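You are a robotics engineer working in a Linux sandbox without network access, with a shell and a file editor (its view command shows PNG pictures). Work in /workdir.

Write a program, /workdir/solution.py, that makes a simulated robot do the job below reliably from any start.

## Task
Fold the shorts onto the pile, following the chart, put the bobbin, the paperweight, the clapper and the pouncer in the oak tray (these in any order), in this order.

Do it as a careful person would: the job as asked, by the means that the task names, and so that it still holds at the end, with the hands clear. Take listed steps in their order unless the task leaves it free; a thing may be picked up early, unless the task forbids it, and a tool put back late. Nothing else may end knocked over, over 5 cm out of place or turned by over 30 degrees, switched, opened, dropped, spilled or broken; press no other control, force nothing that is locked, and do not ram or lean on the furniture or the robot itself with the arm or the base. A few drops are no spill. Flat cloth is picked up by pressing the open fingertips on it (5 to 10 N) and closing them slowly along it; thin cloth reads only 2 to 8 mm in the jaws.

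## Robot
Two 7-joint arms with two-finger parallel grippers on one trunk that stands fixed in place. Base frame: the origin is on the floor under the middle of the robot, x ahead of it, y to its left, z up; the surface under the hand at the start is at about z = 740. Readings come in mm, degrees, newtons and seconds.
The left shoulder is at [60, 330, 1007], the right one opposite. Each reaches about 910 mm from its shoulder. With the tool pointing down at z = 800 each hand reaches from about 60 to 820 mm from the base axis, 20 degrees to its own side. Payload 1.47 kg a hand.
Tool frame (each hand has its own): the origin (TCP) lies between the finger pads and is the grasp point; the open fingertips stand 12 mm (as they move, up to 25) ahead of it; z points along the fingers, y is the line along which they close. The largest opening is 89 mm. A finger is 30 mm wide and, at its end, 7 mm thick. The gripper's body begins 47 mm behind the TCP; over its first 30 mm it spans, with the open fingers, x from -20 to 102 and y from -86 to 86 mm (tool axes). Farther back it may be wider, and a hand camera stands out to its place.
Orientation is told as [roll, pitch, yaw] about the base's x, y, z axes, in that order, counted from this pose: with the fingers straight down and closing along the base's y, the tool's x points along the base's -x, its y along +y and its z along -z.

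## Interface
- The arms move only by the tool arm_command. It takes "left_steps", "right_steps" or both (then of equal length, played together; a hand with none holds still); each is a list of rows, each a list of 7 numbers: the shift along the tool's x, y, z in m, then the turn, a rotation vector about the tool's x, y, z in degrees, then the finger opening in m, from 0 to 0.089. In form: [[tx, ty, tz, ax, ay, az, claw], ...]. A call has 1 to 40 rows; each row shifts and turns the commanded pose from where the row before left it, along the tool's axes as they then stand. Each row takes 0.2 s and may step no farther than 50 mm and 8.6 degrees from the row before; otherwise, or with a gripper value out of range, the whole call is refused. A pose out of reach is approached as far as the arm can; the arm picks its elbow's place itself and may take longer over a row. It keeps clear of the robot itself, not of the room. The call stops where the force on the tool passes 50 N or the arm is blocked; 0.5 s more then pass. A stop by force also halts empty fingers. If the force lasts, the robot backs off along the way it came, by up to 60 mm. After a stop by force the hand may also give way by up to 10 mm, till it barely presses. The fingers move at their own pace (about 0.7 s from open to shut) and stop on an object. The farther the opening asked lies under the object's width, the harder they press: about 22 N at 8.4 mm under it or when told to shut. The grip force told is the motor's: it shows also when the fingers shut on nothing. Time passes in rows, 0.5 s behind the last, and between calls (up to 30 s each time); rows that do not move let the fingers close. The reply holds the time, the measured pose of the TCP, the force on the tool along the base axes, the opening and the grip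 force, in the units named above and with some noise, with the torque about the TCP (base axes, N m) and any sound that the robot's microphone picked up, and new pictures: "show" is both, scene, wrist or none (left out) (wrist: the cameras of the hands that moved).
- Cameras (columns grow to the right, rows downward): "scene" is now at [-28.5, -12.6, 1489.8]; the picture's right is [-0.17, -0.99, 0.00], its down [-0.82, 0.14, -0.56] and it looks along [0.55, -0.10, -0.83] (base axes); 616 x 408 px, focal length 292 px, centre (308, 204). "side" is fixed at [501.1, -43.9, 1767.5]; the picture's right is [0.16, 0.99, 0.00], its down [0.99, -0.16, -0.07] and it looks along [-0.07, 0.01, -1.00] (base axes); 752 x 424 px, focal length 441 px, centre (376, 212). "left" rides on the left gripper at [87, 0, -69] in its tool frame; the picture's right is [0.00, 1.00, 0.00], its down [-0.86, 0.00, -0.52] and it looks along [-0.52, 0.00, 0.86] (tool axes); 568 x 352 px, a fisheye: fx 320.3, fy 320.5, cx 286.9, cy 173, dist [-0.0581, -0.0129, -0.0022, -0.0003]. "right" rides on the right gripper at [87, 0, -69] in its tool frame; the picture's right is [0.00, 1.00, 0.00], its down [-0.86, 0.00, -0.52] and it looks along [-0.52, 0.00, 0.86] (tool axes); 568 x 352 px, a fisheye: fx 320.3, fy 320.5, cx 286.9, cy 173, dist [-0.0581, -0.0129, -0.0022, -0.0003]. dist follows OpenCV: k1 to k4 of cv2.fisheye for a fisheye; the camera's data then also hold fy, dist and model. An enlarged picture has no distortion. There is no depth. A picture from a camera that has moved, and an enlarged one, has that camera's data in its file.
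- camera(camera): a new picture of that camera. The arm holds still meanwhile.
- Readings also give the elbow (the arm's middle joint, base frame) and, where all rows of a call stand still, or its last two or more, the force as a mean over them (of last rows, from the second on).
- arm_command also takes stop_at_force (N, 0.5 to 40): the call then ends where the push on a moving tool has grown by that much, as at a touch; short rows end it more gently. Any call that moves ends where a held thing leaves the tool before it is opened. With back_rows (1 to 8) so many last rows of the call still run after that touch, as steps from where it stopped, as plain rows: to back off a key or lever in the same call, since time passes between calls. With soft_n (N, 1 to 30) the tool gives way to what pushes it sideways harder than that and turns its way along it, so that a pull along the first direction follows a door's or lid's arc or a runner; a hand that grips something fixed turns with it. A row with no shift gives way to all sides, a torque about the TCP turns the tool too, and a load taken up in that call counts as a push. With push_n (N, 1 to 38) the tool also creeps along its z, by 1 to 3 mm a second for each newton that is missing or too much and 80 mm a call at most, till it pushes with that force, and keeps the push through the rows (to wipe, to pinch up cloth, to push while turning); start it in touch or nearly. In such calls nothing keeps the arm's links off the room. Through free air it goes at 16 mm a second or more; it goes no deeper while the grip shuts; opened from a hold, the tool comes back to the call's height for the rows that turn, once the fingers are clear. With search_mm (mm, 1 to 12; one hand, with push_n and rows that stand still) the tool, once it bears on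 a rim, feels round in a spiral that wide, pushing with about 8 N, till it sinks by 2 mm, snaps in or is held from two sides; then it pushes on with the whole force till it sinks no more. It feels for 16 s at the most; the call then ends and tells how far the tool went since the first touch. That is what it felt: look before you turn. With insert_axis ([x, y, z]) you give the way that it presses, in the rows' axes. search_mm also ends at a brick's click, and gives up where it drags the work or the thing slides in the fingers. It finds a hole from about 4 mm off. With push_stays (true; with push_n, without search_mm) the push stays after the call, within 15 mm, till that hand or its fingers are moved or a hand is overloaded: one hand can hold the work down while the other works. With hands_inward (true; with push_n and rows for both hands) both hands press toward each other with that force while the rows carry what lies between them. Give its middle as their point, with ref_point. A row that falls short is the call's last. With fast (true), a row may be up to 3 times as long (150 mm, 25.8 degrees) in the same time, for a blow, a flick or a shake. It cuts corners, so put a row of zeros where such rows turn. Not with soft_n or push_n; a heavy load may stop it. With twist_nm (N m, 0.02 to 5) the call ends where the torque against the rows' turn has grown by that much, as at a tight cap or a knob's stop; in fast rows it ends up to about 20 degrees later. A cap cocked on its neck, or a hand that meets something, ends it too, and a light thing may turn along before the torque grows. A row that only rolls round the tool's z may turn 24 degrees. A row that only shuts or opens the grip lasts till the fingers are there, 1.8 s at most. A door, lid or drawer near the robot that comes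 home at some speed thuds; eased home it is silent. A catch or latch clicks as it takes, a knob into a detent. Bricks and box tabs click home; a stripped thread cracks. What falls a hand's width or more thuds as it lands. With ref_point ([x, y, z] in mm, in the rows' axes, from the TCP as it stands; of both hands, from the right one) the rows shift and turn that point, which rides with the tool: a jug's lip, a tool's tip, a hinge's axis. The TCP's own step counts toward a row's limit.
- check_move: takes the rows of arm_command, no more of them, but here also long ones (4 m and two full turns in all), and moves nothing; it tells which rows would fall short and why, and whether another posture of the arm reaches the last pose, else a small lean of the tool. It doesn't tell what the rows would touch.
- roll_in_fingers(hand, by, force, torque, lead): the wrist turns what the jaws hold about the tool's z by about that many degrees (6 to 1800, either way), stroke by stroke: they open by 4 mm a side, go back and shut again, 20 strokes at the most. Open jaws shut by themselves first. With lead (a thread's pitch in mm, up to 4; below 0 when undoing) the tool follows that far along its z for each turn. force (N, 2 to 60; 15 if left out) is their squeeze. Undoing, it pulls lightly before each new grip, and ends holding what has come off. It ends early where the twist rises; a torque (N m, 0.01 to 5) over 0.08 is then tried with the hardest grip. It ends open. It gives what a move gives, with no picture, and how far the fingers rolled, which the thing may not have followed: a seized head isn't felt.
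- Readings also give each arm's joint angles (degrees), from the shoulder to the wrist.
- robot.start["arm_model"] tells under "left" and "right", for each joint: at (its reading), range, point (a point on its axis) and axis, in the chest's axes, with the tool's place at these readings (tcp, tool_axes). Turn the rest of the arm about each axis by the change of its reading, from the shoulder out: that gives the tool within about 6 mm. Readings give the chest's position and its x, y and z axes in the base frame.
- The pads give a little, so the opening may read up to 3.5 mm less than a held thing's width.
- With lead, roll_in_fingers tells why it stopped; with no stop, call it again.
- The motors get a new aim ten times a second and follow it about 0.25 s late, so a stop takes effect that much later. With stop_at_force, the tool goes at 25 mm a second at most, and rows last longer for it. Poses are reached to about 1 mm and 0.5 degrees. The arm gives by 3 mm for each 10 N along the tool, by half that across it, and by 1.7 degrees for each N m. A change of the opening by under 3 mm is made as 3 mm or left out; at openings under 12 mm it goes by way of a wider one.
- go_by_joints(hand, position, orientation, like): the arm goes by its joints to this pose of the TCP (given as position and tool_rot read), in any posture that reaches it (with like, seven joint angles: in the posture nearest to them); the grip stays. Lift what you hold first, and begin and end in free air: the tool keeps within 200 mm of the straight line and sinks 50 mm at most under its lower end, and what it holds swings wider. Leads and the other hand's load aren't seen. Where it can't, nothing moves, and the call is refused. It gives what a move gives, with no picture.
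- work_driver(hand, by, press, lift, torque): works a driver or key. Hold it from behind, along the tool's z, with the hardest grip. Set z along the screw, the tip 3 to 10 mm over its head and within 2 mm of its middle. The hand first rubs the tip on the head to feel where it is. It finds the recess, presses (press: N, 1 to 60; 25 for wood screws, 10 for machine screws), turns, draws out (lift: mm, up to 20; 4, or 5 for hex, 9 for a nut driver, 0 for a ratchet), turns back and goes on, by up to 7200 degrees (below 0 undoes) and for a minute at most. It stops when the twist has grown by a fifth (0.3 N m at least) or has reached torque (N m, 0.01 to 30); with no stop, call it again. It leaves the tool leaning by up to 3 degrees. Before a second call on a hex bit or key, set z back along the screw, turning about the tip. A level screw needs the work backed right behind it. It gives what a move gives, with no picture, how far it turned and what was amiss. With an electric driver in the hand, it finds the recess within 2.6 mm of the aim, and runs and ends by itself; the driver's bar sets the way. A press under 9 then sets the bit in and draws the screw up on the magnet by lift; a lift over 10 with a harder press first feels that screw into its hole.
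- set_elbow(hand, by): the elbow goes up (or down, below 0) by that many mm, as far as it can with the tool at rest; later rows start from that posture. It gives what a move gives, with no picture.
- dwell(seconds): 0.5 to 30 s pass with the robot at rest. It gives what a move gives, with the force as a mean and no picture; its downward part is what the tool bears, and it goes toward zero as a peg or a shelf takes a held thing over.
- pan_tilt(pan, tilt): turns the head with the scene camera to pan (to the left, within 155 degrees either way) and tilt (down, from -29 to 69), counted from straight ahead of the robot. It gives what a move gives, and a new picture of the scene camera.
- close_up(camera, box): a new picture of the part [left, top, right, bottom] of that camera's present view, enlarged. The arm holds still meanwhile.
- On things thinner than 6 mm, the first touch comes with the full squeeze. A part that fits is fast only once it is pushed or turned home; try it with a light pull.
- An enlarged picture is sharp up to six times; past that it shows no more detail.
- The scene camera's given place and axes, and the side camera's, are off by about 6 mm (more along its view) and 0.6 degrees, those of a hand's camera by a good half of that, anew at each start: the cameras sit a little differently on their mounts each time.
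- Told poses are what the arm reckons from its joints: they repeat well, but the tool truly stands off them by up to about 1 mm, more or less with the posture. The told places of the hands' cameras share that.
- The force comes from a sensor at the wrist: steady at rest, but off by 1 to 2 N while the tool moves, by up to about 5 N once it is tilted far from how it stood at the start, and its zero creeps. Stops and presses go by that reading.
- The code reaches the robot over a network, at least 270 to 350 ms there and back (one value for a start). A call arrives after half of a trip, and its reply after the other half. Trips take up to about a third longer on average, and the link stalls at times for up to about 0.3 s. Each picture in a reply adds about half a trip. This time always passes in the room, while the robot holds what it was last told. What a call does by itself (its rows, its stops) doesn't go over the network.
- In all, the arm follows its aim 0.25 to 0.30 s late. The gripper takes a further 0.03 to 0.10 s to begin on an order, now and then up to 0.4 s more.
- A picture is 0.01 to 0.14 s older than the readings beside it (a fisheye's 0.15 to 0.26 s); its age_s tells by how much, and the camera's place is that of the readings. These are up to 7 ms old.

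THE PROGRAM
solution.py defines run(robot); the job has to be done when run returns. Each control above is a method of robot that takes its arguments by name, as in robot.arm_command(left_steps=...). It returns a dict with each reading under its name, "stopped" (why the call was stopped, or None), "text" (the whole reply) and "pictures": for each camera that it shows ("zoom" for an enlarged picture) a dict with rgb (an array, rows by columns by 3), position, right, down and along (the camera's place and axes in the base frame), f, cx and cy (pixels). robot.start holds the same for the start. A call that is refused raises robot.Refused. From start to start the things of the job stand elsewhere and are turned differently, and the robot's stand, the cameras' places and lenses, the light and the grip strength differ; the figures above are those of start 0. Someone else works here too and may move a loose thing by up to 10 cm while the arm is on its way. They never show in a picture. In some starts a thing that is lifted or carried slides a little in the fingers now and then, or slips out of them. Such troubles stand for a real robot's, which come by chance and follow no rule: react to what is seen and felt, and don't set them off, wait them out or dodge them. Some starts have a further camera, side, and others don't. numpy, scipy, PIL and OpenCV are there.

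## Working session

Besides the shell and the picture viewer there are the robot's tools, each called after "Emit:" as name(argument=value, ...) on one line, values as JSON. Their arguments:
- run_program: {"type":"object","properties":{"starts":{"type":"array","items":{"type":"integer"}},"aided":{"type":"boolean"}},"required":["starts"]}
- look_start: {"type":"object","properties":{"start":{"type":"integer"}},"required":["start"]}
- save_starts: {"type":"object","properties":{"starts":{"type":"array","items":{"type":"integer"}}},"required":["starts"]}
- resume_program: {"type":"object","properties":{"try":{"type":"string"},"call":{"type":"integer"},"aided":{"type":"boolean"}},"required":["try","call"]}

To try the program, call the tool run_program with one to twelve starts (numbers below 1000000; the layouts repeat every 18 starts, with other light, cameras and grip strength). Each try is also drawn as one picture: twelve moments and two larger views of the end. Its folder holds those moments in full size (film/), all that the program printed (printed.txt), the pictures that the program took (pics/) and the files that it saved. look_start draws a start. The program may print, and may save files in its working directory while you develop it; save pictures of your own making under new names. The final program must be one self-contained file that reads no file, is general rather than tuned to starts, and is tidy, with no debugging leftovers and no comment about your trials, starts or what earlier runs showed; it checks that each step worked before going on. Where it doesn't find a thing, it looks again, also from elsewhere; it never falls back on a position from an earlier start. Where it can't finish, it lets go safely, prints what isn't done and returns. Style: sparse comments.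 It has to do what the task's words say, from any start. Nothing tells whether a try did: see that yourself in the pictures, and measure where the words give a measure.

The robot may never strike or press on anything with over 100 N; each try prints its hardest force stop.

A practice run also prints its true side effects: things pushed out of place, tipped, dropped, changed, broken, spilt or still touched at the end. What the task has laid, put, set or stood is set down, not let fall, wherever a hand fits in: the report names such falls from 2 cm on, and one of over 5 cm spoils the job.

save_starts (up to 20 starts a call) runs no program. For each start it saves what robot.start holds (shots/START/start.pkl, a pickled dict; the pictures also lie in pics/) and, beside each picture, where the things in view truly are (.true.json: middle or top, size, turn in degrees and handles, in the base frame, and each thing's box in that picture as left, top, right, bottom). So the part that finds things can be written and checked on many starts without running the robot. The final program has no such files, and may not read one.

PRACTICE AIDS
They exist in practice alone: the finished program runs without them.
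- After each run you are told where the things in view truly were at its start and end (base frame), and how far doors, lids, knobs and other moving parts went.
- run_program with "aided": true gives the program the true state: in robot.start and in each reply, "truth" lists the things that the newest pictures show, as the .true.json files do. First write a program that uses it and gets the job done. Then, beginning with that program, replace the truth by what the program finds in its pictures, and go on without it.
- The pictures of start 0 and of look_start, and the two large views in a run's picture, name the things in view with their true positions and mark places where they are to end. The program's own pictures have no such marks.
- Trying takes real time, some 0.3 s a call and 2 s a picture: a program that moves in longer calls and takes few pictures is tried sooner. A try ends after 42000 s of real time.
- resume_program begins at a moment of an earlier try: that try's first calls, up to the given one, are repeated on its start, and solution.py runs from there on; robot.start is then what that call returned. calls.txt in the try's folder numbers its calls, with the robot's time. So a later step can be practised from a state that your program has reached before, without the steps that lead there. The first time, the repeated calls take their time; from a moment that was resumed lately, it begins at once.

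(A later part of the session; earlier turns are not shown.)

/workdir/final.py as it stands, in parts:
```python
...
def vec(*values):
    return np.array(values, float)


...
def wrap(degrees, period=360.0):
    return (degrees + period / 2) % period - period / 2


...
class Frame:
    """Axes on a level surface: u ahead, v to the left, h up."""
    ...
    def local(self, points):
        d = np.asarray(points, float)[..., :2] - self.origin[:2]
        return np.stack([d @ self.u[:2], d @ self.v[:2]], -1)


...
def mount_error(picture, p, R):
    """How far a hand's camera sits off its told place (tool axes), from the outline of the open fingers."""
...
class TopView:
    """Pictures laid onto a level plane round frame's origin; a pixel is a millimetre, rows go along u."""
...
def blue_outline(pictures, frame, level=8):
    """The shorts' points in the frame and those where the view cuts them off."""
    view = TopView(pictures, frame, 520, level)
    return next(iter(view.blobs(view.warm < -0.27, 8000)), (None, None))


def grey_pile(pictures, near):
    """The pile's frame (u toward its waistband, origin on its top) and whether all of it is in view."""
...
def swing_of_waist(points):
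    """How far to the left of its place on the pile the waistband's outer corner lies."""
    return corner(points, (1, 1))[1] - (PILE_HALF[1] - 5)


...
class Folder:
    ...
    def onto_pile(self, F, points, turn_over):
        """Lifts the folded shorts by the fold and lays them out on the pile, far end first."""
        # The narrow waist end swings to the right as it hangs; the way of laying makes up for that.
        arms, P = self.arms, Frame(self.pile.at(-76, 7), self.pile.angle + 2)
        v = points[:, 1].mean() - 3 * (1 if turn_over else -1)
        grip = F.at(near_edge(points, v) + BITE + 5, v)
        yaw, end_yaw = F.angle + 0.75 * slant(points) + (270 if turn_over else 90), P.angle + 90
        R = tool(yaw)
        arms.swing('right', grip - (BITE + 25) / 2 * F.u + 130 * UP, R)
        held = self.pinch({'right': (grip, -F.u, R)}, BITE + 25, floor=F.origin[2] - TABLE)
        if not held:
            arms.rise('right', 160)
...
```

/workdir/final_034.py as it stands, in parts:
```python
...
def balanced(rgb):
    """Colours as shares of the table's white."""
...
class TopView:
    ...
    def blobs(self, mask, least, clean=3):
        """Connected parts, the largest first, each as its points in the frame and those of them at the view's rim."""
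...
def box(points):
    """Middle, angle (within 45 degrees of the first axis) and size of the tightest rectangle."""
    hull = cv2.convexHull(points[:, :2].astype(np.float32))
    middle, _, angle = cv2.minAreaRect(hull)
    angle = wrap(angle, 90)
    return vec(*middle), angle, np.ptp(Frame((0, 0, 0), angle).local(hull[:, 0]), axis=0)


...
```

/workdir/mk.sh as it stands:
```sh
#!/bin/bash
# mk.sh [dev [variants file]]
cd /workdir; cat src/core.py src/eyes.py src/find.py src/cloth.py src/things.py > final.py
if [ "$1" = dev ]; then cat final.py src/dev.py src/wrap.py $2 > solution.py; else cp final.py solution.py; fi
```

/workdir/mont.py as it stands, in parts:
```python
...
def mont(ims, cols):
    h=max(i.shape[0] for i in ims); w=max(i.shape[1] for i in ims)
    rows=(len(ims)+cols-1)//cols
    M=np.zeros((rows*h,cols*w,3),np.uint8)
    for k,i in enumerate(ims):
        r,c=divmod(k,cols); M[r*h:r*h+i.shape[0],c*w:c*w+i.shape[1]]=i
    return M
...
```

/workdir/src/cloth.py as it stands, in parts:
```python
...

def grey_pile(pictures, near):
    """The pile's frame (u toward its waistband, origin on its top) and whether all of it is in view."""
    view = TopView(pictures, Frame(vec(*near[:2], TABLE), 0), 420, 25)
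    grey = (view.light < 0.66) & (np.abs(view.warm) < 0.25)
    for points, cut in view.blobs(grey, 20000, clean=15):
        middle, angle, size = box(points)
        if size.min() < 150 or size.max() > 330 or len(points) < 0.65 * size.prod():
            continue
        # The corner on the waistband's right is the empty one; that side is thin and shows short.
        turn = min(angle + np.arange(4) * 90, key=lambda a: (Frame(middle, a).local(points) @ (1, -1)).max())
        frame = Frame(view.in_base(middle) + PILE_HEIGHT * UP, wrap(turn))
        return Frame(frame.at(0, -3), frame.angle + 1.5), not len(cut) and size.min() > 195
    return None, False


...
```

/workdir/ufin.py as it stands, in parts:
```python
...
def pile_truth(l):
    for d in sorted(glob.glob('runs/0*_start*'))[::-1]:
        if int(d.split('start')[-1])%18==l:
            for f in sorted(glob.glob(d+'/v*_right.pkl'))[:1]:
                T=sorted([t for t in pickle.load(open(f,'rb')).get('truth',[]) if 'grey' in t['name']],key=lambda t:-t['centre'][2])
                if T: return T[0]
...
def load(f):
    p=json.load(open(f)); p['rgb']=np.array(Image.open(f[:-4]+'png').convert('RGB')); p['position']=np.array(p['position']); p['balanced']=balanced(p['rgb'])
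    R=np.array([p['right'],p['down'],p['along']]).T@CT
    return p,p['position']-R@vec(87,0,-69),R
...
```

Emit:
run_program(starts=[362,363,364,365,366,367,369,370,371,373,375,377])

```text
start 362: the program ran to its end; ended at 321 s after 159 calls; force stops 0; side effects: none; picture: runs/034_start362/film.png
truly, at the start (base frame, mm): blue shorts middle [584.0, -250.0, 743.0], its own corners (two of the hem, then the upper outer ends) [[403.0, -10.0, 748.0], [403.0, -490.0, 748.0], [767.0, -397.0, 748.0], [766.0, -105.0, 752.0]], the middle of its top edge [767.0, -250.0, 742.0], 100% lying open; bobbin middle [426.0, 171.0, 760.0], turned 2.0 degrees; hem tray top [678.0, 69.0, 744.0], turned -83.0 degrees; paperweight middle [584.0, 249.0, 758.0], turned 89.0 degrees; clapper middle [453.0, 265.0, 756.0], turned 145.0 degrees; pouncer middle [501.0, 56.0, 753.0], turned 24.0 degrees; oak tray middle [678.0, 69.0, 752.0], turned -83.0 degrees
truly, at the end (base frame, mm): blue shorts middle [584.0, -647.0, 781.0], its own corners (two of the hem, then the upper outer ends) [[643.0, -744.0, 775.0], [656.0, -766.0, 762.0], [684.0, -677.0, 772.0], [707.0, -664.0, 791.0]], the middle of its top edge [683.0, -547.0, 772.0], 31% lying open; bobbin middle [634.0, 117.0, 764.0], turned 32.0 degrees; hem tray top [678.0, 70.0, 744.0], turned -83.0 degrees; paperweight middle [680.0, 75.0, 762.0], turned 104.0 degrees; clapper middle [685.0, 18.0, 760.0], turned -171.0 degrees; pouncer middle [712.0, 130.0, 757.0], turned 95.0 degrees; oak tray middle [678.0, 70.0, 752.0], turned -83.0 degrees

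start 363: the program ran to its end; ended at 356 s after 173 calls; force stops 0; side effects: none; picture: runs/034_start363/film.png
truly, at the start (base frame, mm): blue shorts middle [434.0, -250.0, 743.0], its own corners (two of the hem, then the upper outer ends) [[253.0, -10.0, 748.0], [253.0, -490.0, 748.0], [617.0, -398.0, 748.0], [616.0, -105.0, 752.0]], the middle of its top edge [617.0, -250.0, 742.0], 100% lying open; bobbin middle [378.0, 143.0, 760.0], turned 88.0 degrees; hem tray top [540.0, 141.0, 744.0], turned -84.0 degrees; paperweight middle [282.0, 30.0, 758.0], turned 72.0 degrees; clapper middle [318.0, 250.0, 756.0], turned 100.0 degrees; pouncer middle [386.0, 30.0, 753.0], turned -114.0 degrees; oak tray middle [540.0, 141.0, 752.0], turned -84.0 degrees; folding chart middle [747.0, -139.0, 873.0], turned -89.0 degrees
truly, at the end (base frame, mm): blue shorts middle [409.0, -646.0, 781.0], its own corners (two of the hem, then the upper outer ends) [[449.0, -758.0, 772.0], [462.0, -758.0, 766.0], [506.0, -693.0, 772.0], [522.0, -696.0, 789.0]], the middle of its top edge [528.0, -558.0, 777.0], 31% lying open; bobbin middle [496.0, 191.0, 764.0], turned 126.0 degrees; hem tray top [540.0, 143.0, 744.0], turned -83.0 degrees; paperweight middle [541.0, 150.0, 762.0], turned 130.0 degrees; clapper middle [548.0, 91.0, 760.0], turned -174.0 degrees; pouncer middle [573.0, 204.0, 757.0], turned -87.0 degrees; oak tray middle [540.0, 143.0, 752.0], turned -83.0 degrees; folding chart middle [747.0, -139.0, 873.0], turned -89.0 degrees; folded grey shorts middle [415.0, -662.0, 763.0], turned -99.0 degrees; folded grey shorts middle [413.0, -652.0, 747.0], turned -101.0 degrees

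start 364: the program ran to its end; ended at 337 s after 166 calls; force stops 0; side effects: none; picture: runs/034_start364/film.png
truly, at the start (base frame, mm): blue shorts middle [584.0, -250.0, 743.0], its own corners (two of the hem, then the upper outer ends) [[403.0, -10.0, 748.0], [403.0, -490.0, 748.0], [767.0, -398.0, 748.0], [766.0, -105.0, 752.0]], the middle of its top edge [767.0, -250.0, 742.0], 100% lying open; bobbin middle [463.0, 47.0, 760.0], turned -86.0 degrees; hem tray top [743.0, 126.0, 744.0], turned -79.0 degrees; paperweight middle [511.0, 117.0, 758.0], turned 116.0 degrees; clapper middle [550.0, 228.0, 756.0], turned -106.0 degrees; pouncer middle [555.0, 22.0, 753.0], turned -65.0 degrees; oak tray middle [743.0, 126.0, 752.0], turned -79.0 degrees; folding chart middle [936.0, -237.0, 873.0], turned -98.0 degrees
truly, at the end (base frame, mm): blue shorts middle [704.0, -643.0, 783.0], its own corners (two of the hem, then the upper outer ends) [[722.0, -744.0, 781.0], [745.0, -761.0, 779.0], [765.0, -720.0, 772.0], [792.0, -717.0, 787.0]], the middle of its top edge [841.0, -600.0, 774.0], 29% lying open; bobbin middle [694.0, 172.0, 764.0], turned -39.0 degrees; hem tray top [742.0, 127.0, 744.0], turned -78.0 degrees; paperweight middle [743.0, 135.0, 762.0], turned 153.0 degrees; clapper middle [753.0, 77.0, 760.0], turned -168.0 degrees; pouncer middle [773.0, 190.0, 757.0], turned -78.0 degrees; oak tray middle [742.0, 127.0, 752.0], turned -78.0 degrees

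start 365: the program ran to its end; ended at 339 s after 161 calls; force stops 0; side effects: none; picture: runs/034_start365/film.png
truly, at the start (base frame, mm): blue shorts middle [434.0, -200.0, 743.0], its own corners (two of the hem, then the upper outer ends) [[253.0, 40.0, 748.0], [253.0, -440.0, 748.0], [617.0, -348.0, 748.0], [616.0, -55.0, 752.0]], the middle of its top edge [617.0, -200.0, 742.0], 100% lying open; bobbin middle [433.0, 58.0, 760.0], turned 95.0 degrees; hem tray top [587.0, 152.0, 744.0], turned -102.0 degrees; paperweight middle [354.0, 246.0, 758.0], turned -18.0 degrees; clapper middle [276.0, 143.0, 756.0], turned -56.0 degrees; pouncer middle [278.0, 247.0, 753.0], turned -2.0 degrees; oak tray middle [587.0, 152.0, 752.0], turned -102.0 degrees; folding chart middle [808.0, -287.0, 873.0], turned -89.0 degrees
truly, at the end (base frame, mm): blue shorts middle [521.0, -542.0, 782.0], its own corners (two of the hem, then the upper outer ends) [[582.0, -635.0, 776.0], [591.0, -658.0, 779.0], [624.0, -568.0, 772.0], [644.0, -559.0, 792.0]], the middle of its top edge [617.0, -437.0, 772.0], 31% lying open; bobbin middle [562.0, 212.0, 764.0], turned 119.0 degrees; hem tray top [588.0, 153.0, 744.0], turned -102.0 degrees; paperweight middle [590.0, 158.0, 762.0], turned -14.0 degrees; clapper middle [585.0, 101.0, 760.0], turned -11.0 degrees; pouncer middle [640.0, 197.0, 757.0], turned 79.0 degrees; oak tray middle [588.0, 153.0, 752.0], turned -102.0 degrees; folded grey shorts middle [535.0, -554.0, 763.0], turned -87.0 degrees; folded grey shorts middle [531.0, -555.0, 747.0], turned -89.0 degrees; folding chart middle [808.0, -287.0, 873.0], turned -89.0 degrees

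start 366: the program ran to its end; ended at 361 s after 179 calls; force stops 0; side effects: none; picture: runs/034_start366/film.png
truly, at the start (base frame, mm): blue shorts middle [484.0, -100.0, 743.0], its own corners (two of the hem, then the upper outer ends) [[303.0, 140.0, 748.0], [303.0, -340.0, 748.0], [667.0, -248.0, 748.0], [666.0, 45.0, 752.0]], the middle of its top edge [667.0, -100.0, 742.0], 100% lying open; bobbin middle [385.0, 346.0, 760.0], turned -13.0 degrees; hem tray top [636.0, 224.0, 744.0], turned 13.0 degrees; paperweight middle [486.0, 402.0, 758.0], turned -41.0 degrees; clapper middle [315.0, 399.0, 756.0], turned 79.0 degrees; pouncer middle [443.0, 270.0, 753.0], turned 169.0 degrees; oak tray middle [636.0, 224.0, 752.0], turned 13.0 degrees; folding chart middle [841.0, -208.0, 873.0], turned -93.0 degrees
truly, at the end (base frame, mm): blue shorts middle [490.0, -493.0, 781.0], its own corners (two of the hem, then the upper outer ends) [[506.0, -586.0, 772.0], [561.0, -600.0, 757.0], [605.0, -525.0, 776.0], [616.0, -499.0, 787.0]], the middle of its top edge [597.0, -385.0, 772.0], 32% lying open; bobbin middle [574.0, 241.0, 764.0], turned -3.0 degrees; hem tray top [636.0, 224.0, 744.0], turned 13.0 degrees; paperweight middle [630.0, 254.0, 762.0], turned -37.0 degrees; clapper middle [643.0, 192.0, 760.0], turned 12.0 degrees; pouncer middle [683.0, 266.0, 757.0], turned 103.0 degrees; folded grey shorts middle [490.0, -506.0, 763.0], turned -81.0 degrees; folded grey shorts middle [487.0, -503.0, 747.0], turned -84.0 degrees; oak tray middle [636.0, 224.0, 752.0], turned 13.0 degrees; folding chart middle [841.0, -208.0, 873.0], turned -93.0 degrees

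start 367: the program ran to its end; ended at 326 s after 161 calls; force stops 0; side effects: none; picture: runs/034_start367/film.png
truly, at the start (base frame, mm): blue shorts middle [584.0, -250.0, 743.0], its own corners (two of the hem, then the upper outer ends) [[403.0, -10.0, 748.0], [403.0, -490.0, 748.0], [767.0, -397.0, 748.0], [766.0, -105.0, 752.0]], the middle of its top edge [767.0, -250.0, 742.0], 100% lying open; bobbin middle [444.0, 203.0, 760.0], turned -3.0 degrees; hem tray top [727.0, 127.0, 744.0], turned -64.0 degrees; paperweight middle [532.0, 128.0, 758.0], turned -161.0 degrees; clapper middle [434.0, 72.0, 756.0], turned 127.0 degrees; pouncer middle [544.0, 266.0, 753.0], turned 119.0 degrees
truly, at the end (base frame, mm): blue shorts middle [599.0, -645.0, 782.0], its own corners (two of the hem, then the upper outer ends) [[662.0, -739.0, 772.0], [685.0, -745.0, 780.0], [689.0, -679.0, 772.0], [710.0, -677.0, 793.0]], the middle of its top edge [702.0, -549.0, 774.0], 29% lying open; bobbin middle [670.0, 158.0, 764.0], turned 40.0 degrees; hem tray top [727.0, 127.0, 744.0], turned -64.0 degrees; paperweight middle [725.0, 133.0, 762.0], turned -113.0 degrees; clapper middle [751.0, 80.0, 760.0], turned -152.0 degrees; pouncer middle [741.0, 195.0, 757.0], turned 116.0 degrees; oak tray middle [727.0, 127.0, 752.0], turned -64.0 degrees

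start 369: the program ran to its end; ended at 343 s after 165 calls; force stops 0; side effects: none; picture: runs/034_start369/film.png
truly, at the start (base frame, mm): blue shorts middle [584.0, -250.0, 743.0], its own corners (two of the hem, then the upper outer ends) [[403.0, -10.0, 748.0], [403.0, -490.0, 748.0], [767.0, -397.0, 748.0], [766.0, -105.0, 752.0]], the middle of its top edge [767.0, -250.0, 742.0], 100% lying open; bobbin middle [615.0, 217.0, 760.0], turned 84.0 degrees; hem tray top [758.0, 95.0, 744.0], turned -101.0 degrees; paperweight middle [543.0, 128.0, 758.0], turned -93.0 degrees; clapper middle [431.0, 162.0, 756.0], turned 104.0 degrees; pouncer middle [498.0, 23.0, 753.0], turned -18.0 degrees; oak tray middle [758.0, 95.0, 752.0], turned -101.0 degrees
truly, at the end (base frame, mm): blue shorts middle [613.0, -664.0, 782.0], its own corners (two of the hem, then the upper outer ends) [[701.0, -722.0, 778.0], [741.0, -731.0, 764.0], [714.0, -653.0, 772.0], [724.0, -634.0, 790.0]], the middle of its top edge [658.0, -529.0, 772.0], 31% lying open; bobbin middle [732.0, 154.0, 764.0], turned 84.0 degrees; hem tray top [759.0, 95.0, 744.0], turned -101.0 degrees; paperweight middle [760.0, 98.0, 762.0], turned -82.0 degrees; clapper middle [750.0, 42.0, 760.0], turned 169.0 degrees; pouncer middle [811.0, 141.0, 757.0], turned 78.0 degrees

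start 370: the program ran to its end; ended at 327 s after 165 calls; force stops 0; side effects: none; picture: runs/034_start370/film.png
truly, at the start (base frame, mm): blue shorts middle [434.0, -250.0, 743.0], its own corners (two of the hem, then the upper outer ends) [[253.0, -10.0, 748.0], [253.0, -490.0, 748.0], [617.0, -398.0, 748.0], [616.0, -105.0, 752.0]], the middle of its top edge [617.0, -250.0, 742.0], 100% lying open; bobbin middle [292.0, 184.0, 760.0], turned -69.0 degrees; hem tray top [528.0, 114.0, 744.0], turned -84.0 degrees; paperweight middle [375.0, 146.0, 758.0], turned 171.0 degrees; clapper middle [282.0, 78.0, 756.0], turned 121.0 degrees; pouncer middle [390.0, 65.0, 753.0], turned -93.0 degrees; oak tray middle [528.0, 114.0, 752.0], turned -84.0 degrees; folding chart middle [731.0, -186.0, 873.0], turned -89.0 degrees
truly, at the end (base frame, mm): blue shorts middle [397.0, -660.0, 781.0], its own corners (two of the hem, then the upper outer ends) [[463.0, -760.0, 770.0], [477.0, -772.0, 762.0], [499.0, -686.0, 772.0], [519.0, -677.0, 788.0]], the middle of its top edge [494.0, -546.0, 775.0], 32% lying open; bobbin middle [486.0, 162.0, 764.0], turned -31.0 degrees; hem tray top [528.0, 114.0, 744.0], turned -84.0 degrees; paperweight middle [525.0, 119.0, 762.0], turned -154.0 degrees; clapper middle [534.0, 61.0, 760.0], turned -173.0 degrees; pouncer middle [565.0, 172.0, 757.0], turned -85.0 degrees; oak tray middle [528.0, 114.0, 752.0], turned -84.0 degrees; folding chart middle [731.0, -186.0, 873.0], turned -89.0 degrees; folded grey shorts middle [400.0, -672.0, 763.0], turned -87.0 degrees; folded grey shorts middle [396.0, -674.0, 747.0], turned -90.0 degrees

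start 371: the program ran to its end; ended at 371 s after 177 calls; force stops 0; side effects: none; picture: runs/034_start371/film.png
truly, at the start (base frame, mm): blue shorts middle [534.0, -250.0, 743.0], its own corners (two of the hem, then the upper outer ends) [[353.0, -10.0, 748.0], [353.0, -490.0, 748.0], [717.0, -397.0, 748.0], [716.0, -105.0, 752.0]], the middle of its top edge [717.0, -250.0, 742.0], 100% lying open; bobbin middle [508.0, 251.0, 760.0], turned 10.0 degrees; hem tray top [650.0, 84.0, 744.0], turned -105.0 degrees; paperweight middle [501.0, 153.0, 758.0], turned 173.0 degrees; clapper middle [395.0, 170.0, 756.0], turned 23.0 degrees; pouncer middle [391.0, 16.0, 753.0], turned -95.0 degrees; folding chart middle [881.0, -237.0, 873.0], turned -88.0 degrees; oak tray middle [650.0, 84.0, 752.0], turned -105.0 degrees; folded grey shorts middle [545.0, -664.0, 763.0], turned -92.0 degrees; folded grey shorts middle [540.0, -661.0, 747.0], turned -95.0 degrees
truly, at the end (base frame, mm): blue shorts middle [545.0, -655.0, 780.0], its own corners (two of the hem, then the upper outer ends) [[580.0, -757.0, 772.0], [589.0, -790.0, 759.0], [645.0, -717.0, 773.0], [667.0, -684.0, 789.0]], the middle of its top edge [672.0, -579.0, 772.0], 33% lying open; bobbin middle [627.0, 145.0, 764.0], turned 4.0 degrees; hem tray top [650.0, 84.0, 744.0], turned -105.0 degrees; paperweight middle [653.0, 90.0, 762.0], turned 179.0 degrees; clapper middle [638.0, 33.0, 760.0], turned -16.0 degrees; pouncer middle [704.0, 126.0, 757.0], turned -105.0 degrees; oak tray middle [650.0, 84.0, 752.0], turned -105.0 degrees; folded grey shorts middle [545.0, -664.0, 763.0], turned -92.0 degrees; folded grey shorts middle [540.0, -661.0, 747.0],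 turned -95.0 degrees

start 373: the program ran to its end; ended at 366 s after 181 calls; force stops 0; side effects: none; picture: runs/034_start373/film.png
truly, at the start (base frame, mm): blue shorts middle [434.0, -150.0, 743.0], its own corners (two of the hem, then the upper outer ends) [[253.0, 90.0, 748.0], [253.0, -390.0, 748.0], [617.0, -298.0, 748.0], [616.0, -5.0, 752.0]], the middle of its top edge [617.0, -150.0, 742.0], 100% lying open; bobbin middle [333.0, 326.0, 760.0], turned 126.0 degrees; hem tray top [509.0, 187.0, 744.0], turned -107.0 degrees; paperweight middle [256.0, 205.0, 758.0], turned 108.0 degrees; clapper middle [367.0, 164.0, 756.0], turned 81.0 degrees; pouncer middle [541.0, 386.0, 753.0], turned 0.0 degrees; oak tray middle [509.0, 187.0, 752.0], turned -107.0 degrees; folding chart middle [767.0, -269.0, 873.0], turned -91.0 degrees
truly, at the end (base frame, mm): blue shorts middle [456.0, -547.0, 780.0], its own corners (two of the hem, then the upper outer ends) [[497.0, -656.0, 772.0], [517.0, -671.0, 772.0], [567.0, -597.0, 771.0], [581.0, -565.0, 785.0]], the middle of its top edge [576.0, -453.0, 773.0], 33% lying open; bobbin middle [488.0, 249.0, 764.0], turned 111.0 degrees; hem tray top [510.0, 188.0, 744.0], turned -106.0 degrees; paperweight middle [512.0, 191.0, 762.0], turned 123.0 degrees; clapper middle [496.0, 136.0, 760.0], turned 164.0 degrees; pouncer middle [566.0, 228.0, 757.0], turned -107.0 degrees; oak tray middle [510.0, 188.0, 752.0], turned -106.0 degrees; folded grey shorts middle [456.0, -561.0, 763.0], turned -86.0 degrees; folded grey shorts middle [453.0, -561.0, 747.0], turned -88.0 degrees; folding chart middle [767.0, -269.0, 873.0], turned -91.0 degrees

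start 375: the program ran to its end; ended at 361 s after 190 calls; force stops 0; side effects: none; picture: runs/034_start375/film.png
truly, at the start (base frame, mm): blue shorts middle [484.0, -300.0, 743.0], its own corners (two of the hem, then the upper outer ends) [[303.0, -60.0, 748.0], [303.0, -540.0, 748.0], [667.0, -448.0, 748.0], [666.0, -155.0, 752.0]], the middle of its top edge [667.0, -300.0, 742.0], 100% lying open; bobbin middle [400.0, 245.0, 760.0], turned 10.0 degrees; hem tray top [581.0, 76.0, 744.0], turned -92.0 degrees; paperweight middle [421.0, 136.0, 758.0], turned 8.0 degrees; clapper middle [344.0, 58.0, 756.0], turned 87.0 degrees; pouncer middle [410.0, -30.0, 753.0], turned -77.0 degrees; oak tray middle [581.0, 76.0, 752.0], turned -92.0 degrees; folding chart middle [801.0, -224.0, 873.0], turned -85.0 degrees
truly, at the end (base frame, mm): blue shorts middle [454.0, -704.0, 780.0], its own corners (two of the hem, then the upper outer ends) [[491.0, -820.0, 772.0], [508.0, -839.0, 772.0], [547.0, -751.0, 772.0], [559.0, -752.0, 785.0]], the middle of its top edge [574.0, -618.0, 775.0], 31% lying open; bobbin middle [546.0, 129.0, 764.0], turned 16.0 degrees; hem tray top [581.0, 76.0, 744.0], turned -92.0 degrees; paperweight middle [579.0, 81.0, 762.0], turned 34.0 degrees; clapper middle [581.0, 24.0, 760.0], turned 177.0 degrees; pouncer middle [625.0, 128.0, 757.0], turned -93.0 degrees; oak tray middle [581.0, 76.0, 752.0], turned -92.0 degrees; folding chart middle [801.0, -224.0, 873.0], turned -85.0 degrees

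start 377: the program ran to its end; ended at 348 s after 178 calls; force stops 0; side effects: none; picture: runs/034_start377/film.png
truly, at the start (base frame, mm): blue shorts middle [584.0, -250.0, 743.0], its own corners (two of the hem, then the upper outer ends) [[403.0, -10.0, 748.0], [403.0, -490.0, 748.0], [767.0, -397.0, 748.0], [766.0, -105.0, 752.0]], the middle of its top edge [767.0, -250.0, 742.0], 100% lying open; bobbin middle [580.0, 242.0, 760.0], turned -87.0 degrees; hem tray top [799.0, 97.0, 744.0], turned -89.0 degrees; paperweight middle [536.0, 143.0, 758.0], turned -105.0 degrees; clapper middle [420.0, 171.0, 756.0], turned -97.0 degrees; pouncer middle [505.0, 46.0, 753.0], turned 131.0 degrees
truly, at the end (base frame, mm): blue shorts middle [697.0, -633.0, 782.0], its own corners (two of the hem, then the upper outer ends) [[769.0, -687.0, 772.0], [781.0, -737.0, 759.0], [795.0, -666.0, 772.0], [820.0, -655.0, 791.0]], the middle of its top edge [795.0, -535.0, 772.0], 31% lying open; bobbin middle [759.0, 149.0, 764.0], turned -79.0 degrees; hem tray top [799.0, 97.0, 744.0], turned -89.0 degrees; paperweight middle [797.0, 103.0, 762.0], turned -83.0 degrees; clapper middle [800.0, 43.0, 760.0], turned -1.0 degrees; pouncer middle [840.0, 151.0, 757.0], turned 90.0 degrees
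```

```bash
cd /workdir; cp final.py final_034.py; cmp solution.py runs/034_start362/solution.py; for d in runs/034_*; do echo -n "$(cat $d/printed.txt)"; done; python3 ufin.py 034 | cut -c1-84
```

```text
362 edges [ 2. 11.] [10.  3.] size [228. 234.] [ 9. -8.] box [227. 233.] 1.7 [594.0,
363 edges [-2. 12.] [5. 2.] size [227. 232.] [  8. -10.] box [224. 226.] 4.2 [415.0,
364 edges [-5. 22.] [-6. 12.] size [219. 232.] [  0. -10.] box [213. 220.] 7.7 [706.
365 edges [-4.  3.] [ 5. -3.] size [229. 236.] [10. -6.] box [228. 235.] 1.8 [535.0,
366 edges [9. 9.] [14. -5.] size [225. 228.] [  6. -14.] box [226. 227.] -1.1 [490.0
367 edges [-7. 13.] [-7. -3.] size [220. 226.] [  1. -16.] box [217. 220.] 4.1 [615.
369 edges [1. 5.] [-2. -6.] size [217. 231.] [ -2. -11.] box [217. 231.] -0.5 [624.0
370 edges [1. 9.] [11.  4.] size [230. 237.] [11. -5.] box [224. 231.] 5.4 [400.0, -
371 edges [ 9. -2.] [16. -5.] size [227. 239.] [ 8. -3.] box [226. 238.] -1.1 [545.0
373 edges [10.  7.] [19. -2.] size [229. 233.] [10. -9.] box [225. 230.] -2.4 [456.0
375 edges [ 6. 10.] [ 0. 10.] size [214. 242.] [-5.  0.] box [213. 240.] 3.0 [457.0,
377 edges [-3. 11.] [ 3. -6.] size [226. 225.] [  7. -17.] box [221. 221.] 3.6 [705.
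```

View /workdir/view/s.png

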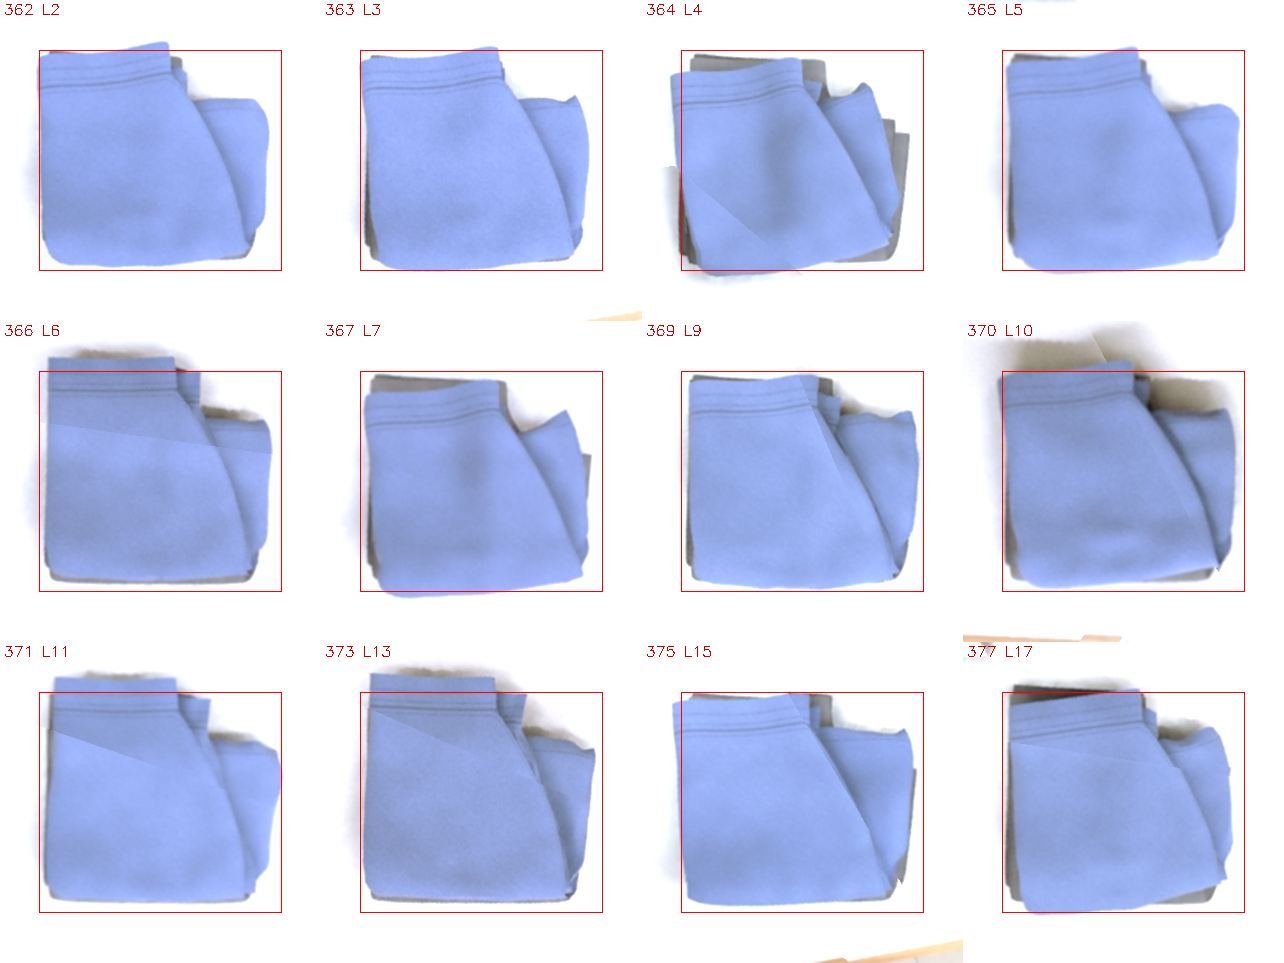

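```bash
cd /workdir && cat > seq2.py <<'E'
import sys
exec(open('ufin.py').read().split('ims=[]')[0])
ims=[]
for d in sorted(glob.glob(f'runs/{run}_start*')):
    n=int(d.split('start')[-1]); fs=sorted(glob.glob(d+'/pics/*_right.json'))[1:]
    T=pile_truth(n%18); U=Frame(vec(*T['centre'][:2],740),T['yaw']+90)
    P=[load(f) for f in fs]; errs=[e for e,c in (mount_error(*q) for q in P[:3]) if c>0.35]
    groups=[]; last=-9
    for f,(p,_,R) in zip(fs,P):
        k=int(os.path.basename(f)[:3]); p['position']+=R@np.median(errs,0)
        if k-last>3: groups.append([])
        groups[-1].append(p); last=k
    far=lambda p:np.linalg.norm(p['position'][:2]-U.origin[:2])>220
    gi=max(i for i,g in enumerate(groups) if far(g[0]))
    F=grey_pile([p for p in groups[gi] if not far(p)],U.origin)[0]
    out=[]
    for g in groups[gi+1:]:
        e=blue_outline(g,U,38)[0]; out.append(f"u{e[:,0].min()+110:+.0f},{e[:,0].max()-110:+.0f} v{e[:,1].min()+121:+.0f},{e[:,1].max()-121:+.0f} sw{swing_of_waist(e):+.0f}")
    print(n,n%18,'pile err',U.local(F.origin).round(),round(F.angle-U.angle,1),' | '.join(out))
E
python3 seq2.py 034; python3 seq2.py 030
```

```text
362 2 pile err [3. 4.] -1.5 u+4,+11 v+11,+3 sw+7 | u+2,+10 v+11,+3 sw+7
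363 3 pile err [-1.  3.] -0.1 u-1,+6 v+12,+2 sw+7 | u-2,+5 v+12,+2 sw+7
364 4 pile err [1. 3.] -0.3 u-1,-5 v+25,+13 sw+18 | u-5,-6 v+22,+12 sw+17
365 5 pile err [-0.  3.] -1.5 u-3,+6 v+4,-3 sw+2 | u-4,+5 v+3,-3 sw+2
366 6 pile err [-1.  2.] -1.2 u+6,+14 v+9,-6 sw-14 | u+10,+16 v+9,-4 sw-2 | u+9,+14 v+9,-5 sw-3
367 7 pile err [1. 1.] -0.7 u-4,-6 v+12,-2 sw+2 | u-7,-7 v+13,-3 sw+2
369 9 pile err [0. 1.] -0.4 u+1,-2 v+5,-5 sw-2 | u+1,-2 v+5,-6 sw-2
370 10 pile err [11.  7.] 2.1 u+4,+10 v+10,+4 sw+9 | u+1,+11 v+9,+4 sw+9
371 11 pile err [3. 3.] -0.7 u+6,+17 v-2,-5 sw-22 | u+10,+16 v-2,-3 sw-8 | u+9,+16 v-2,-5 sw-9
373 13 pile err [1. 4.] -1.8 u+6,+19 v+7,-2 sw-17 | u+11,+19 v+7,+0 sw-4 | u+10,+19 v+7,-2 sw-4
375 15 pile err [4. 3.] -0.4 u+7,+1 v+10,+10 sw+15 | u+6,+0 v+10,+10 sw+15
377 17 pile err [3. 3.] -0.5 u+0,+6 v+12,-4 sw+1 | u-3,+3 v+11,-6 sw-1
228 12 pile err [2. 2.] 0.4 u+5,+6 v+5,-5 sw-2 | u+4,+5 v+5,-7 sw-2
229 13 pile err [2. 6.] -1.8 u+4,+14 v+4,+6 sw-11 | u+1,+14 v+5,+4 sw-11
230 14 pile err [2. 2.] -1.2 u+4,+4 v+11,-4 sw-1 | u+5,+4 v+11,-4 sw+0
231 15 pile err [4. 1.] -1.0 u+1,-8 v+11,-8 sw-5 | u-2,-8 v+11,-9 sw-5
232 16 pile err [5. 1.] -1.1 u+4,-2 v+12,-3 sw-10 | u+2,-3 v+12,-4 sw-10
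233 17 pile err [0. 1.] -0.5 u+4,+7 v+13,-2 sw+3 | u+4,+6 v+13,-2 sw+3
234 0 pile err [-1.  4.] 0.1 u+2,+5 v+6,+1 sw+6 | u+1,+5 v+6,+1 sw+6
235 1 pile err [3. 2.] -0.7 u+6,+3 v+0,-6 sw-3 | u+5,+4 v+1,-8 sw-3
237 3 pile err [4. 0.] -0.1 u+9,+6 v+9,-3 sw+2 | u+8,+6 v+9,-3 sw+2
238 4 pile err [0. 3.] -0.3 u+0,+2 v+23,-1 sw+3 | u-1,+0 v+20,-2 sw+1
242 8 pile err [3. 1.] -0.5 u+2,+9 v+3,-2 sw+2 | u+2,+9 v+2,-3 sw+2
244 10 pile err [-0.  3.] -1.5 u-14,-5 v-2,-10 sw-38 | u-15,-5 v-2,-10 sw-38
```

```bash
cd /workdir && cat > pe.py <<'E'
import sys
sys.argv=['x','0']
exec(open('ufin.py').read().split('ims=[]')[0])
np.set_printoptions(precision=1,suppress=True,linewidth=200)
if not os.path.exists('piles.pkl'):
    S=[]; TT={l:pile_truth(l) for l in range(18)}
    for run in ('021','022','023','024','025','026','028','030','034'):
      for d in sorted(glob.glob(f'runs/{run}_start*')):
        n=int(d.split('start')[-1]); fs=sorted(glob.glob(d+'/pics/*_right.json'))[1:4]
        T=TT[n%18]; U=Frame(vec(*T['centre'][:2],740),T['yaw']+90)
        P=[load(f) for f in fs]; errs=[e for e,c in (mount_error(*q) for q in P) if c>0.35]
        if not errs or np.linalg.norm(P[0][0]['position'][:2]-U.origin[:2])>150: continue
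        p,_,R=P[0]; p['position']+=R@np.median(errs,0); S.append((n,p,U.origin,U.angle))
    pickle.dump(list({s[0]:s for s in S}.values()),open('piles.pkl','wb'))
S=pickle.load(open('piles.pkl','rb')); E=[]; ims=[]
for n,p,o,a in S:
    U=Frame(o,a); F,w=grey_pile([p],o); v=TopView([p],U,160,25)
    E.append([n,*U.local(F.origin),wrap(F.angle-a),w,100*np.median(v.light[120:200,120:200]),100*np.percentile(v.light[80:240,130:250],99)])
E=np.array(E); print(len(E),'mean',E[:,1:].mean(0),'sd',E[:,1:].std(0),'max',E[:,1:].max(0),'min',E[:,1:].min(0))
o=np.argsort(-np.hypot(*(E[:,1:3]-np.median(E[:,1:3],0)).T))[:4]; print(E[o])
for i in o:
    n,p,c,a=S[i]; v=TopView([p],Frame(c,a),160,25); im=np.clip(v.rgb[::-1,::-1,::-1]*230,0,255).astype(np.uint8).copy()
    m=((v.light<0.66)&(np.abs(v.warm)<0.25))[::-1,::-1].astype(np.uint8)
    cv2.drawContours(im,cv2.findContours(m,cv2.RETR_EXTERNAL,cv2.CHAIN_APPROX_SIMPLE)[0],-1,(0,0,255),1); cv2.putText(im,str(n),(3,14),0,0.5,(0,0,200),1); ims.append(im)
cv2.imwrite('view/s.png',mont(ims,4))
E
python3 pe.py
```

```text
57 mean [ 1.1  3.6 -0.9  0.7 46.  49.4] sd [2.5 1.9 0.8 0.5 2.6 2.9] max [ 9.7  8.6  2.1  1.  56.8 61.2] min [-9.1 -1.4 -2.   0.  39.2 42.5]
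[[364.   -9.1   2.2   0.5   0.   46.3  50.2]
 [370.    9.7   7.    2.1   1.   41.2  43.2]
 [116.    6.5   7.5   1.    0.   39.2  42.5]
 [109.    0.2   8.6  -1.8   0.   43.8  47.3]]
```

View /workdir/view/s.png

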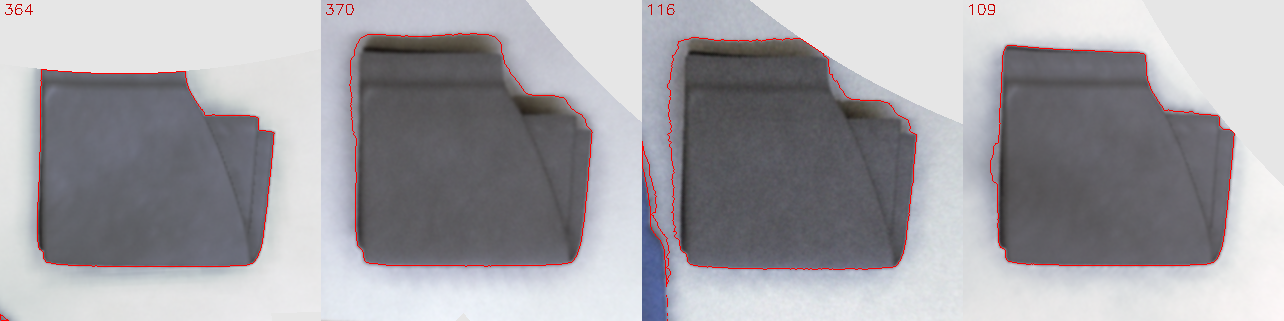

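```bash
cd /workdir && python3 - <<'E'
def rep(s,a,b):
    assert s.count(a)==1,a
    return s.replace(a,b)
s=open('src/cloth.py').read()
s=rep(s,"""    for points, cut in view.blobs(grey, 20000, clean=15):
        middle, angle, size = box(points)
""","""    for points, cut in view.blobs(grey, 20000, clean=15):
        points = without_shadow(view, points)
        middle, angle, size = box(points)
""")
s=rep(s,'''def grey_pile(pictures, near):''','''def without_shadow(view, points):
    """Those of a blob's points that have the shade of its bulk."""
    index = tuple((points + view.half).astype(int).T)
    light, warm = view.light[index], ndimage.uniform_filter(view.warm, 5)[index]
    mask = np.zeros_like(view.seen)
    mask[index] = (light < 1.22 * np.median(light)) & (warm < np.median(warm) + 0.1)
    return next((part for part, _ in view.blobs(mask, 0.7 * len(points), clean=9)), points)


def grey_pile(pictures, near):''')
open('src/cloth.py','w').write(s)
E
./mk.sh; sed -i 's/^E=np.array(E); /E=np.array(E); W=E[E[:,4]>0]; print("whole",W[:,1:4].mean(0),W[:,1:4].std(0),W[:,1:4].min(0),W[:,1:4].max(0)); print(E[np.isin(E[:,0],(370,116,109))]); /' pe.py; python3 pe.py; python3 - <<'E'
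import sys; sys.argv=['x','0']
exec(open('ufin.py').read().split('ims=[]')[0])
import final_034 as old
out=[]
for d in sorted(glob.glob('runs/028_start*')+glob.glob('runs/030_start*')+glob.glob('runs/034_start*')):
    n=int(d.split('start')[-1]); f=sorted(glob.glob(d+'/pics/*_scene.json'))[1]
    p=json.load(open(f)); p['rgb']=np.array(Image.open(f[:-4]+'png').convert('RGB')); p['position']=np.array(p['position']); p['balanced']=balanced(p['rgb'])
    T=pile_truth(n%18); r=[g([p],vec(550,-600))[0] for g in (old.grey_pile,grey_pile)]
    out.append((n,*[None if F is None else int(np.linalg.norm(F.origin[:2]-T['centre'][:2])) for F in r]))
print(out)
E
```

```text
whole [ 1.8  3.  -0.7] [1.7 1.7 0.6] [-1.4 -1.7 -1.5] [5.4 6.4 0.8]
[[109.    1.3   5.   -1.1   0.   43.8  47.3]
 [116.   -0.9   1.8   0.4   0.   39.2  42.5]
 [370.    2.5   4.8   0.8   1.   41.2  43.2]]
57 mean [ 1.4  3.  -0.6  0.7 46.  49.4] sd [2.1 1.7 0.7 0.5 2.6 2.9] max [ 5.4  6.4  0.8  1.  56.8 61.2] min [-8.5 -1.7 -1.5  0.  39.2 42.5]
[[364.   -8.5   2.2   0.8   0.   46.3  50.2]
 [ 54.    0.8  -1.7  -0.2   1.   47.7  53. ]
 [231.    5.4   0.7  -0.    1.   45.8  48.4]
 [233.   -0.9   0.1  -1.    0.   41.9  45.8]]
[(108, 9, 0), (109, 27, 15), (110, 18, 7), (111, 21, 10), (112, 17, 10), (113, 17, 16), (114, 28, 17), (115, 17, 15), (116, 32, 30), (117, 13, 4), (118, 16, 5), (119, 35, 29), (228, 34, 31), (229, 17, 9), (230, 10, 4), (231, 14, 3), (232, 5, 11), (233, 35, 35), (234, 11, 1), (235, 29, 27), (237, 30, 30), (238, 11, 11), (242, 24, 22), (244, 25, 14), (362, 12, 3), (363, 16, 2), (364, 36, 36), (365, 13, 2), (366, 22, 21), (367, 34, 28), (369, 29, 17), (370, 11, 17), (371, 22, 21), (373, 23, 14), (375, 44, 36), (377, 26, 16)]
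```

```bash
cd /workdir && sed -i 's/self.pile.at(-76, 7)/self.pile.at(-80, 7)/' src/cloth.py && sed -i 's/self.pile.at(-80, 7)/self.pile.at(-79, 7)/' src/cloth.py && ./mk.sh dev src/empty.py && timeout 500 python3 tf.py 3 10 2>&1 | tail -3; ./mk.sh; cmp solution.py final.py; awk 'length>120' solution.py; diff final_034.py solution.py
```

```text
3 [ 253. -250.] t 345 calls 162 gap 149 39 y 382 128 J7 161 [] 
10 [ 253. -250.] t 344 calls 162 gap 149 39 y 380 145 J7 161 [] 
470a471,479
> def without_shadow(view, points):
>     """Those of a blob's points that have the shade of its bulk."""
>     index = tuple((points + view.half).astype(int).T)
>     light, warm = view.light[index], ndimage.uniform_filter(view.warm, 5)[index]
>     mask = np.zeros_like(view.seen)
>     mask[index] = (light < 1.22 * np.median(light)) & (warm < np.median(warm) + 0.1)
>     return next((part for part, _ in view.blobs(mask, 0.7 * len(points), clean=9)), points)
> 
> 
475a485
>         points = without_shadow(view, points)
678c688
<         arms, P = self.arms, Frame(self.pile.at(-76, 7), self.pile.angle + 2)
---
>         arms, P = self.arms, Frame(self.pile.at(-79, 7), self.pile.angle + 2)
```

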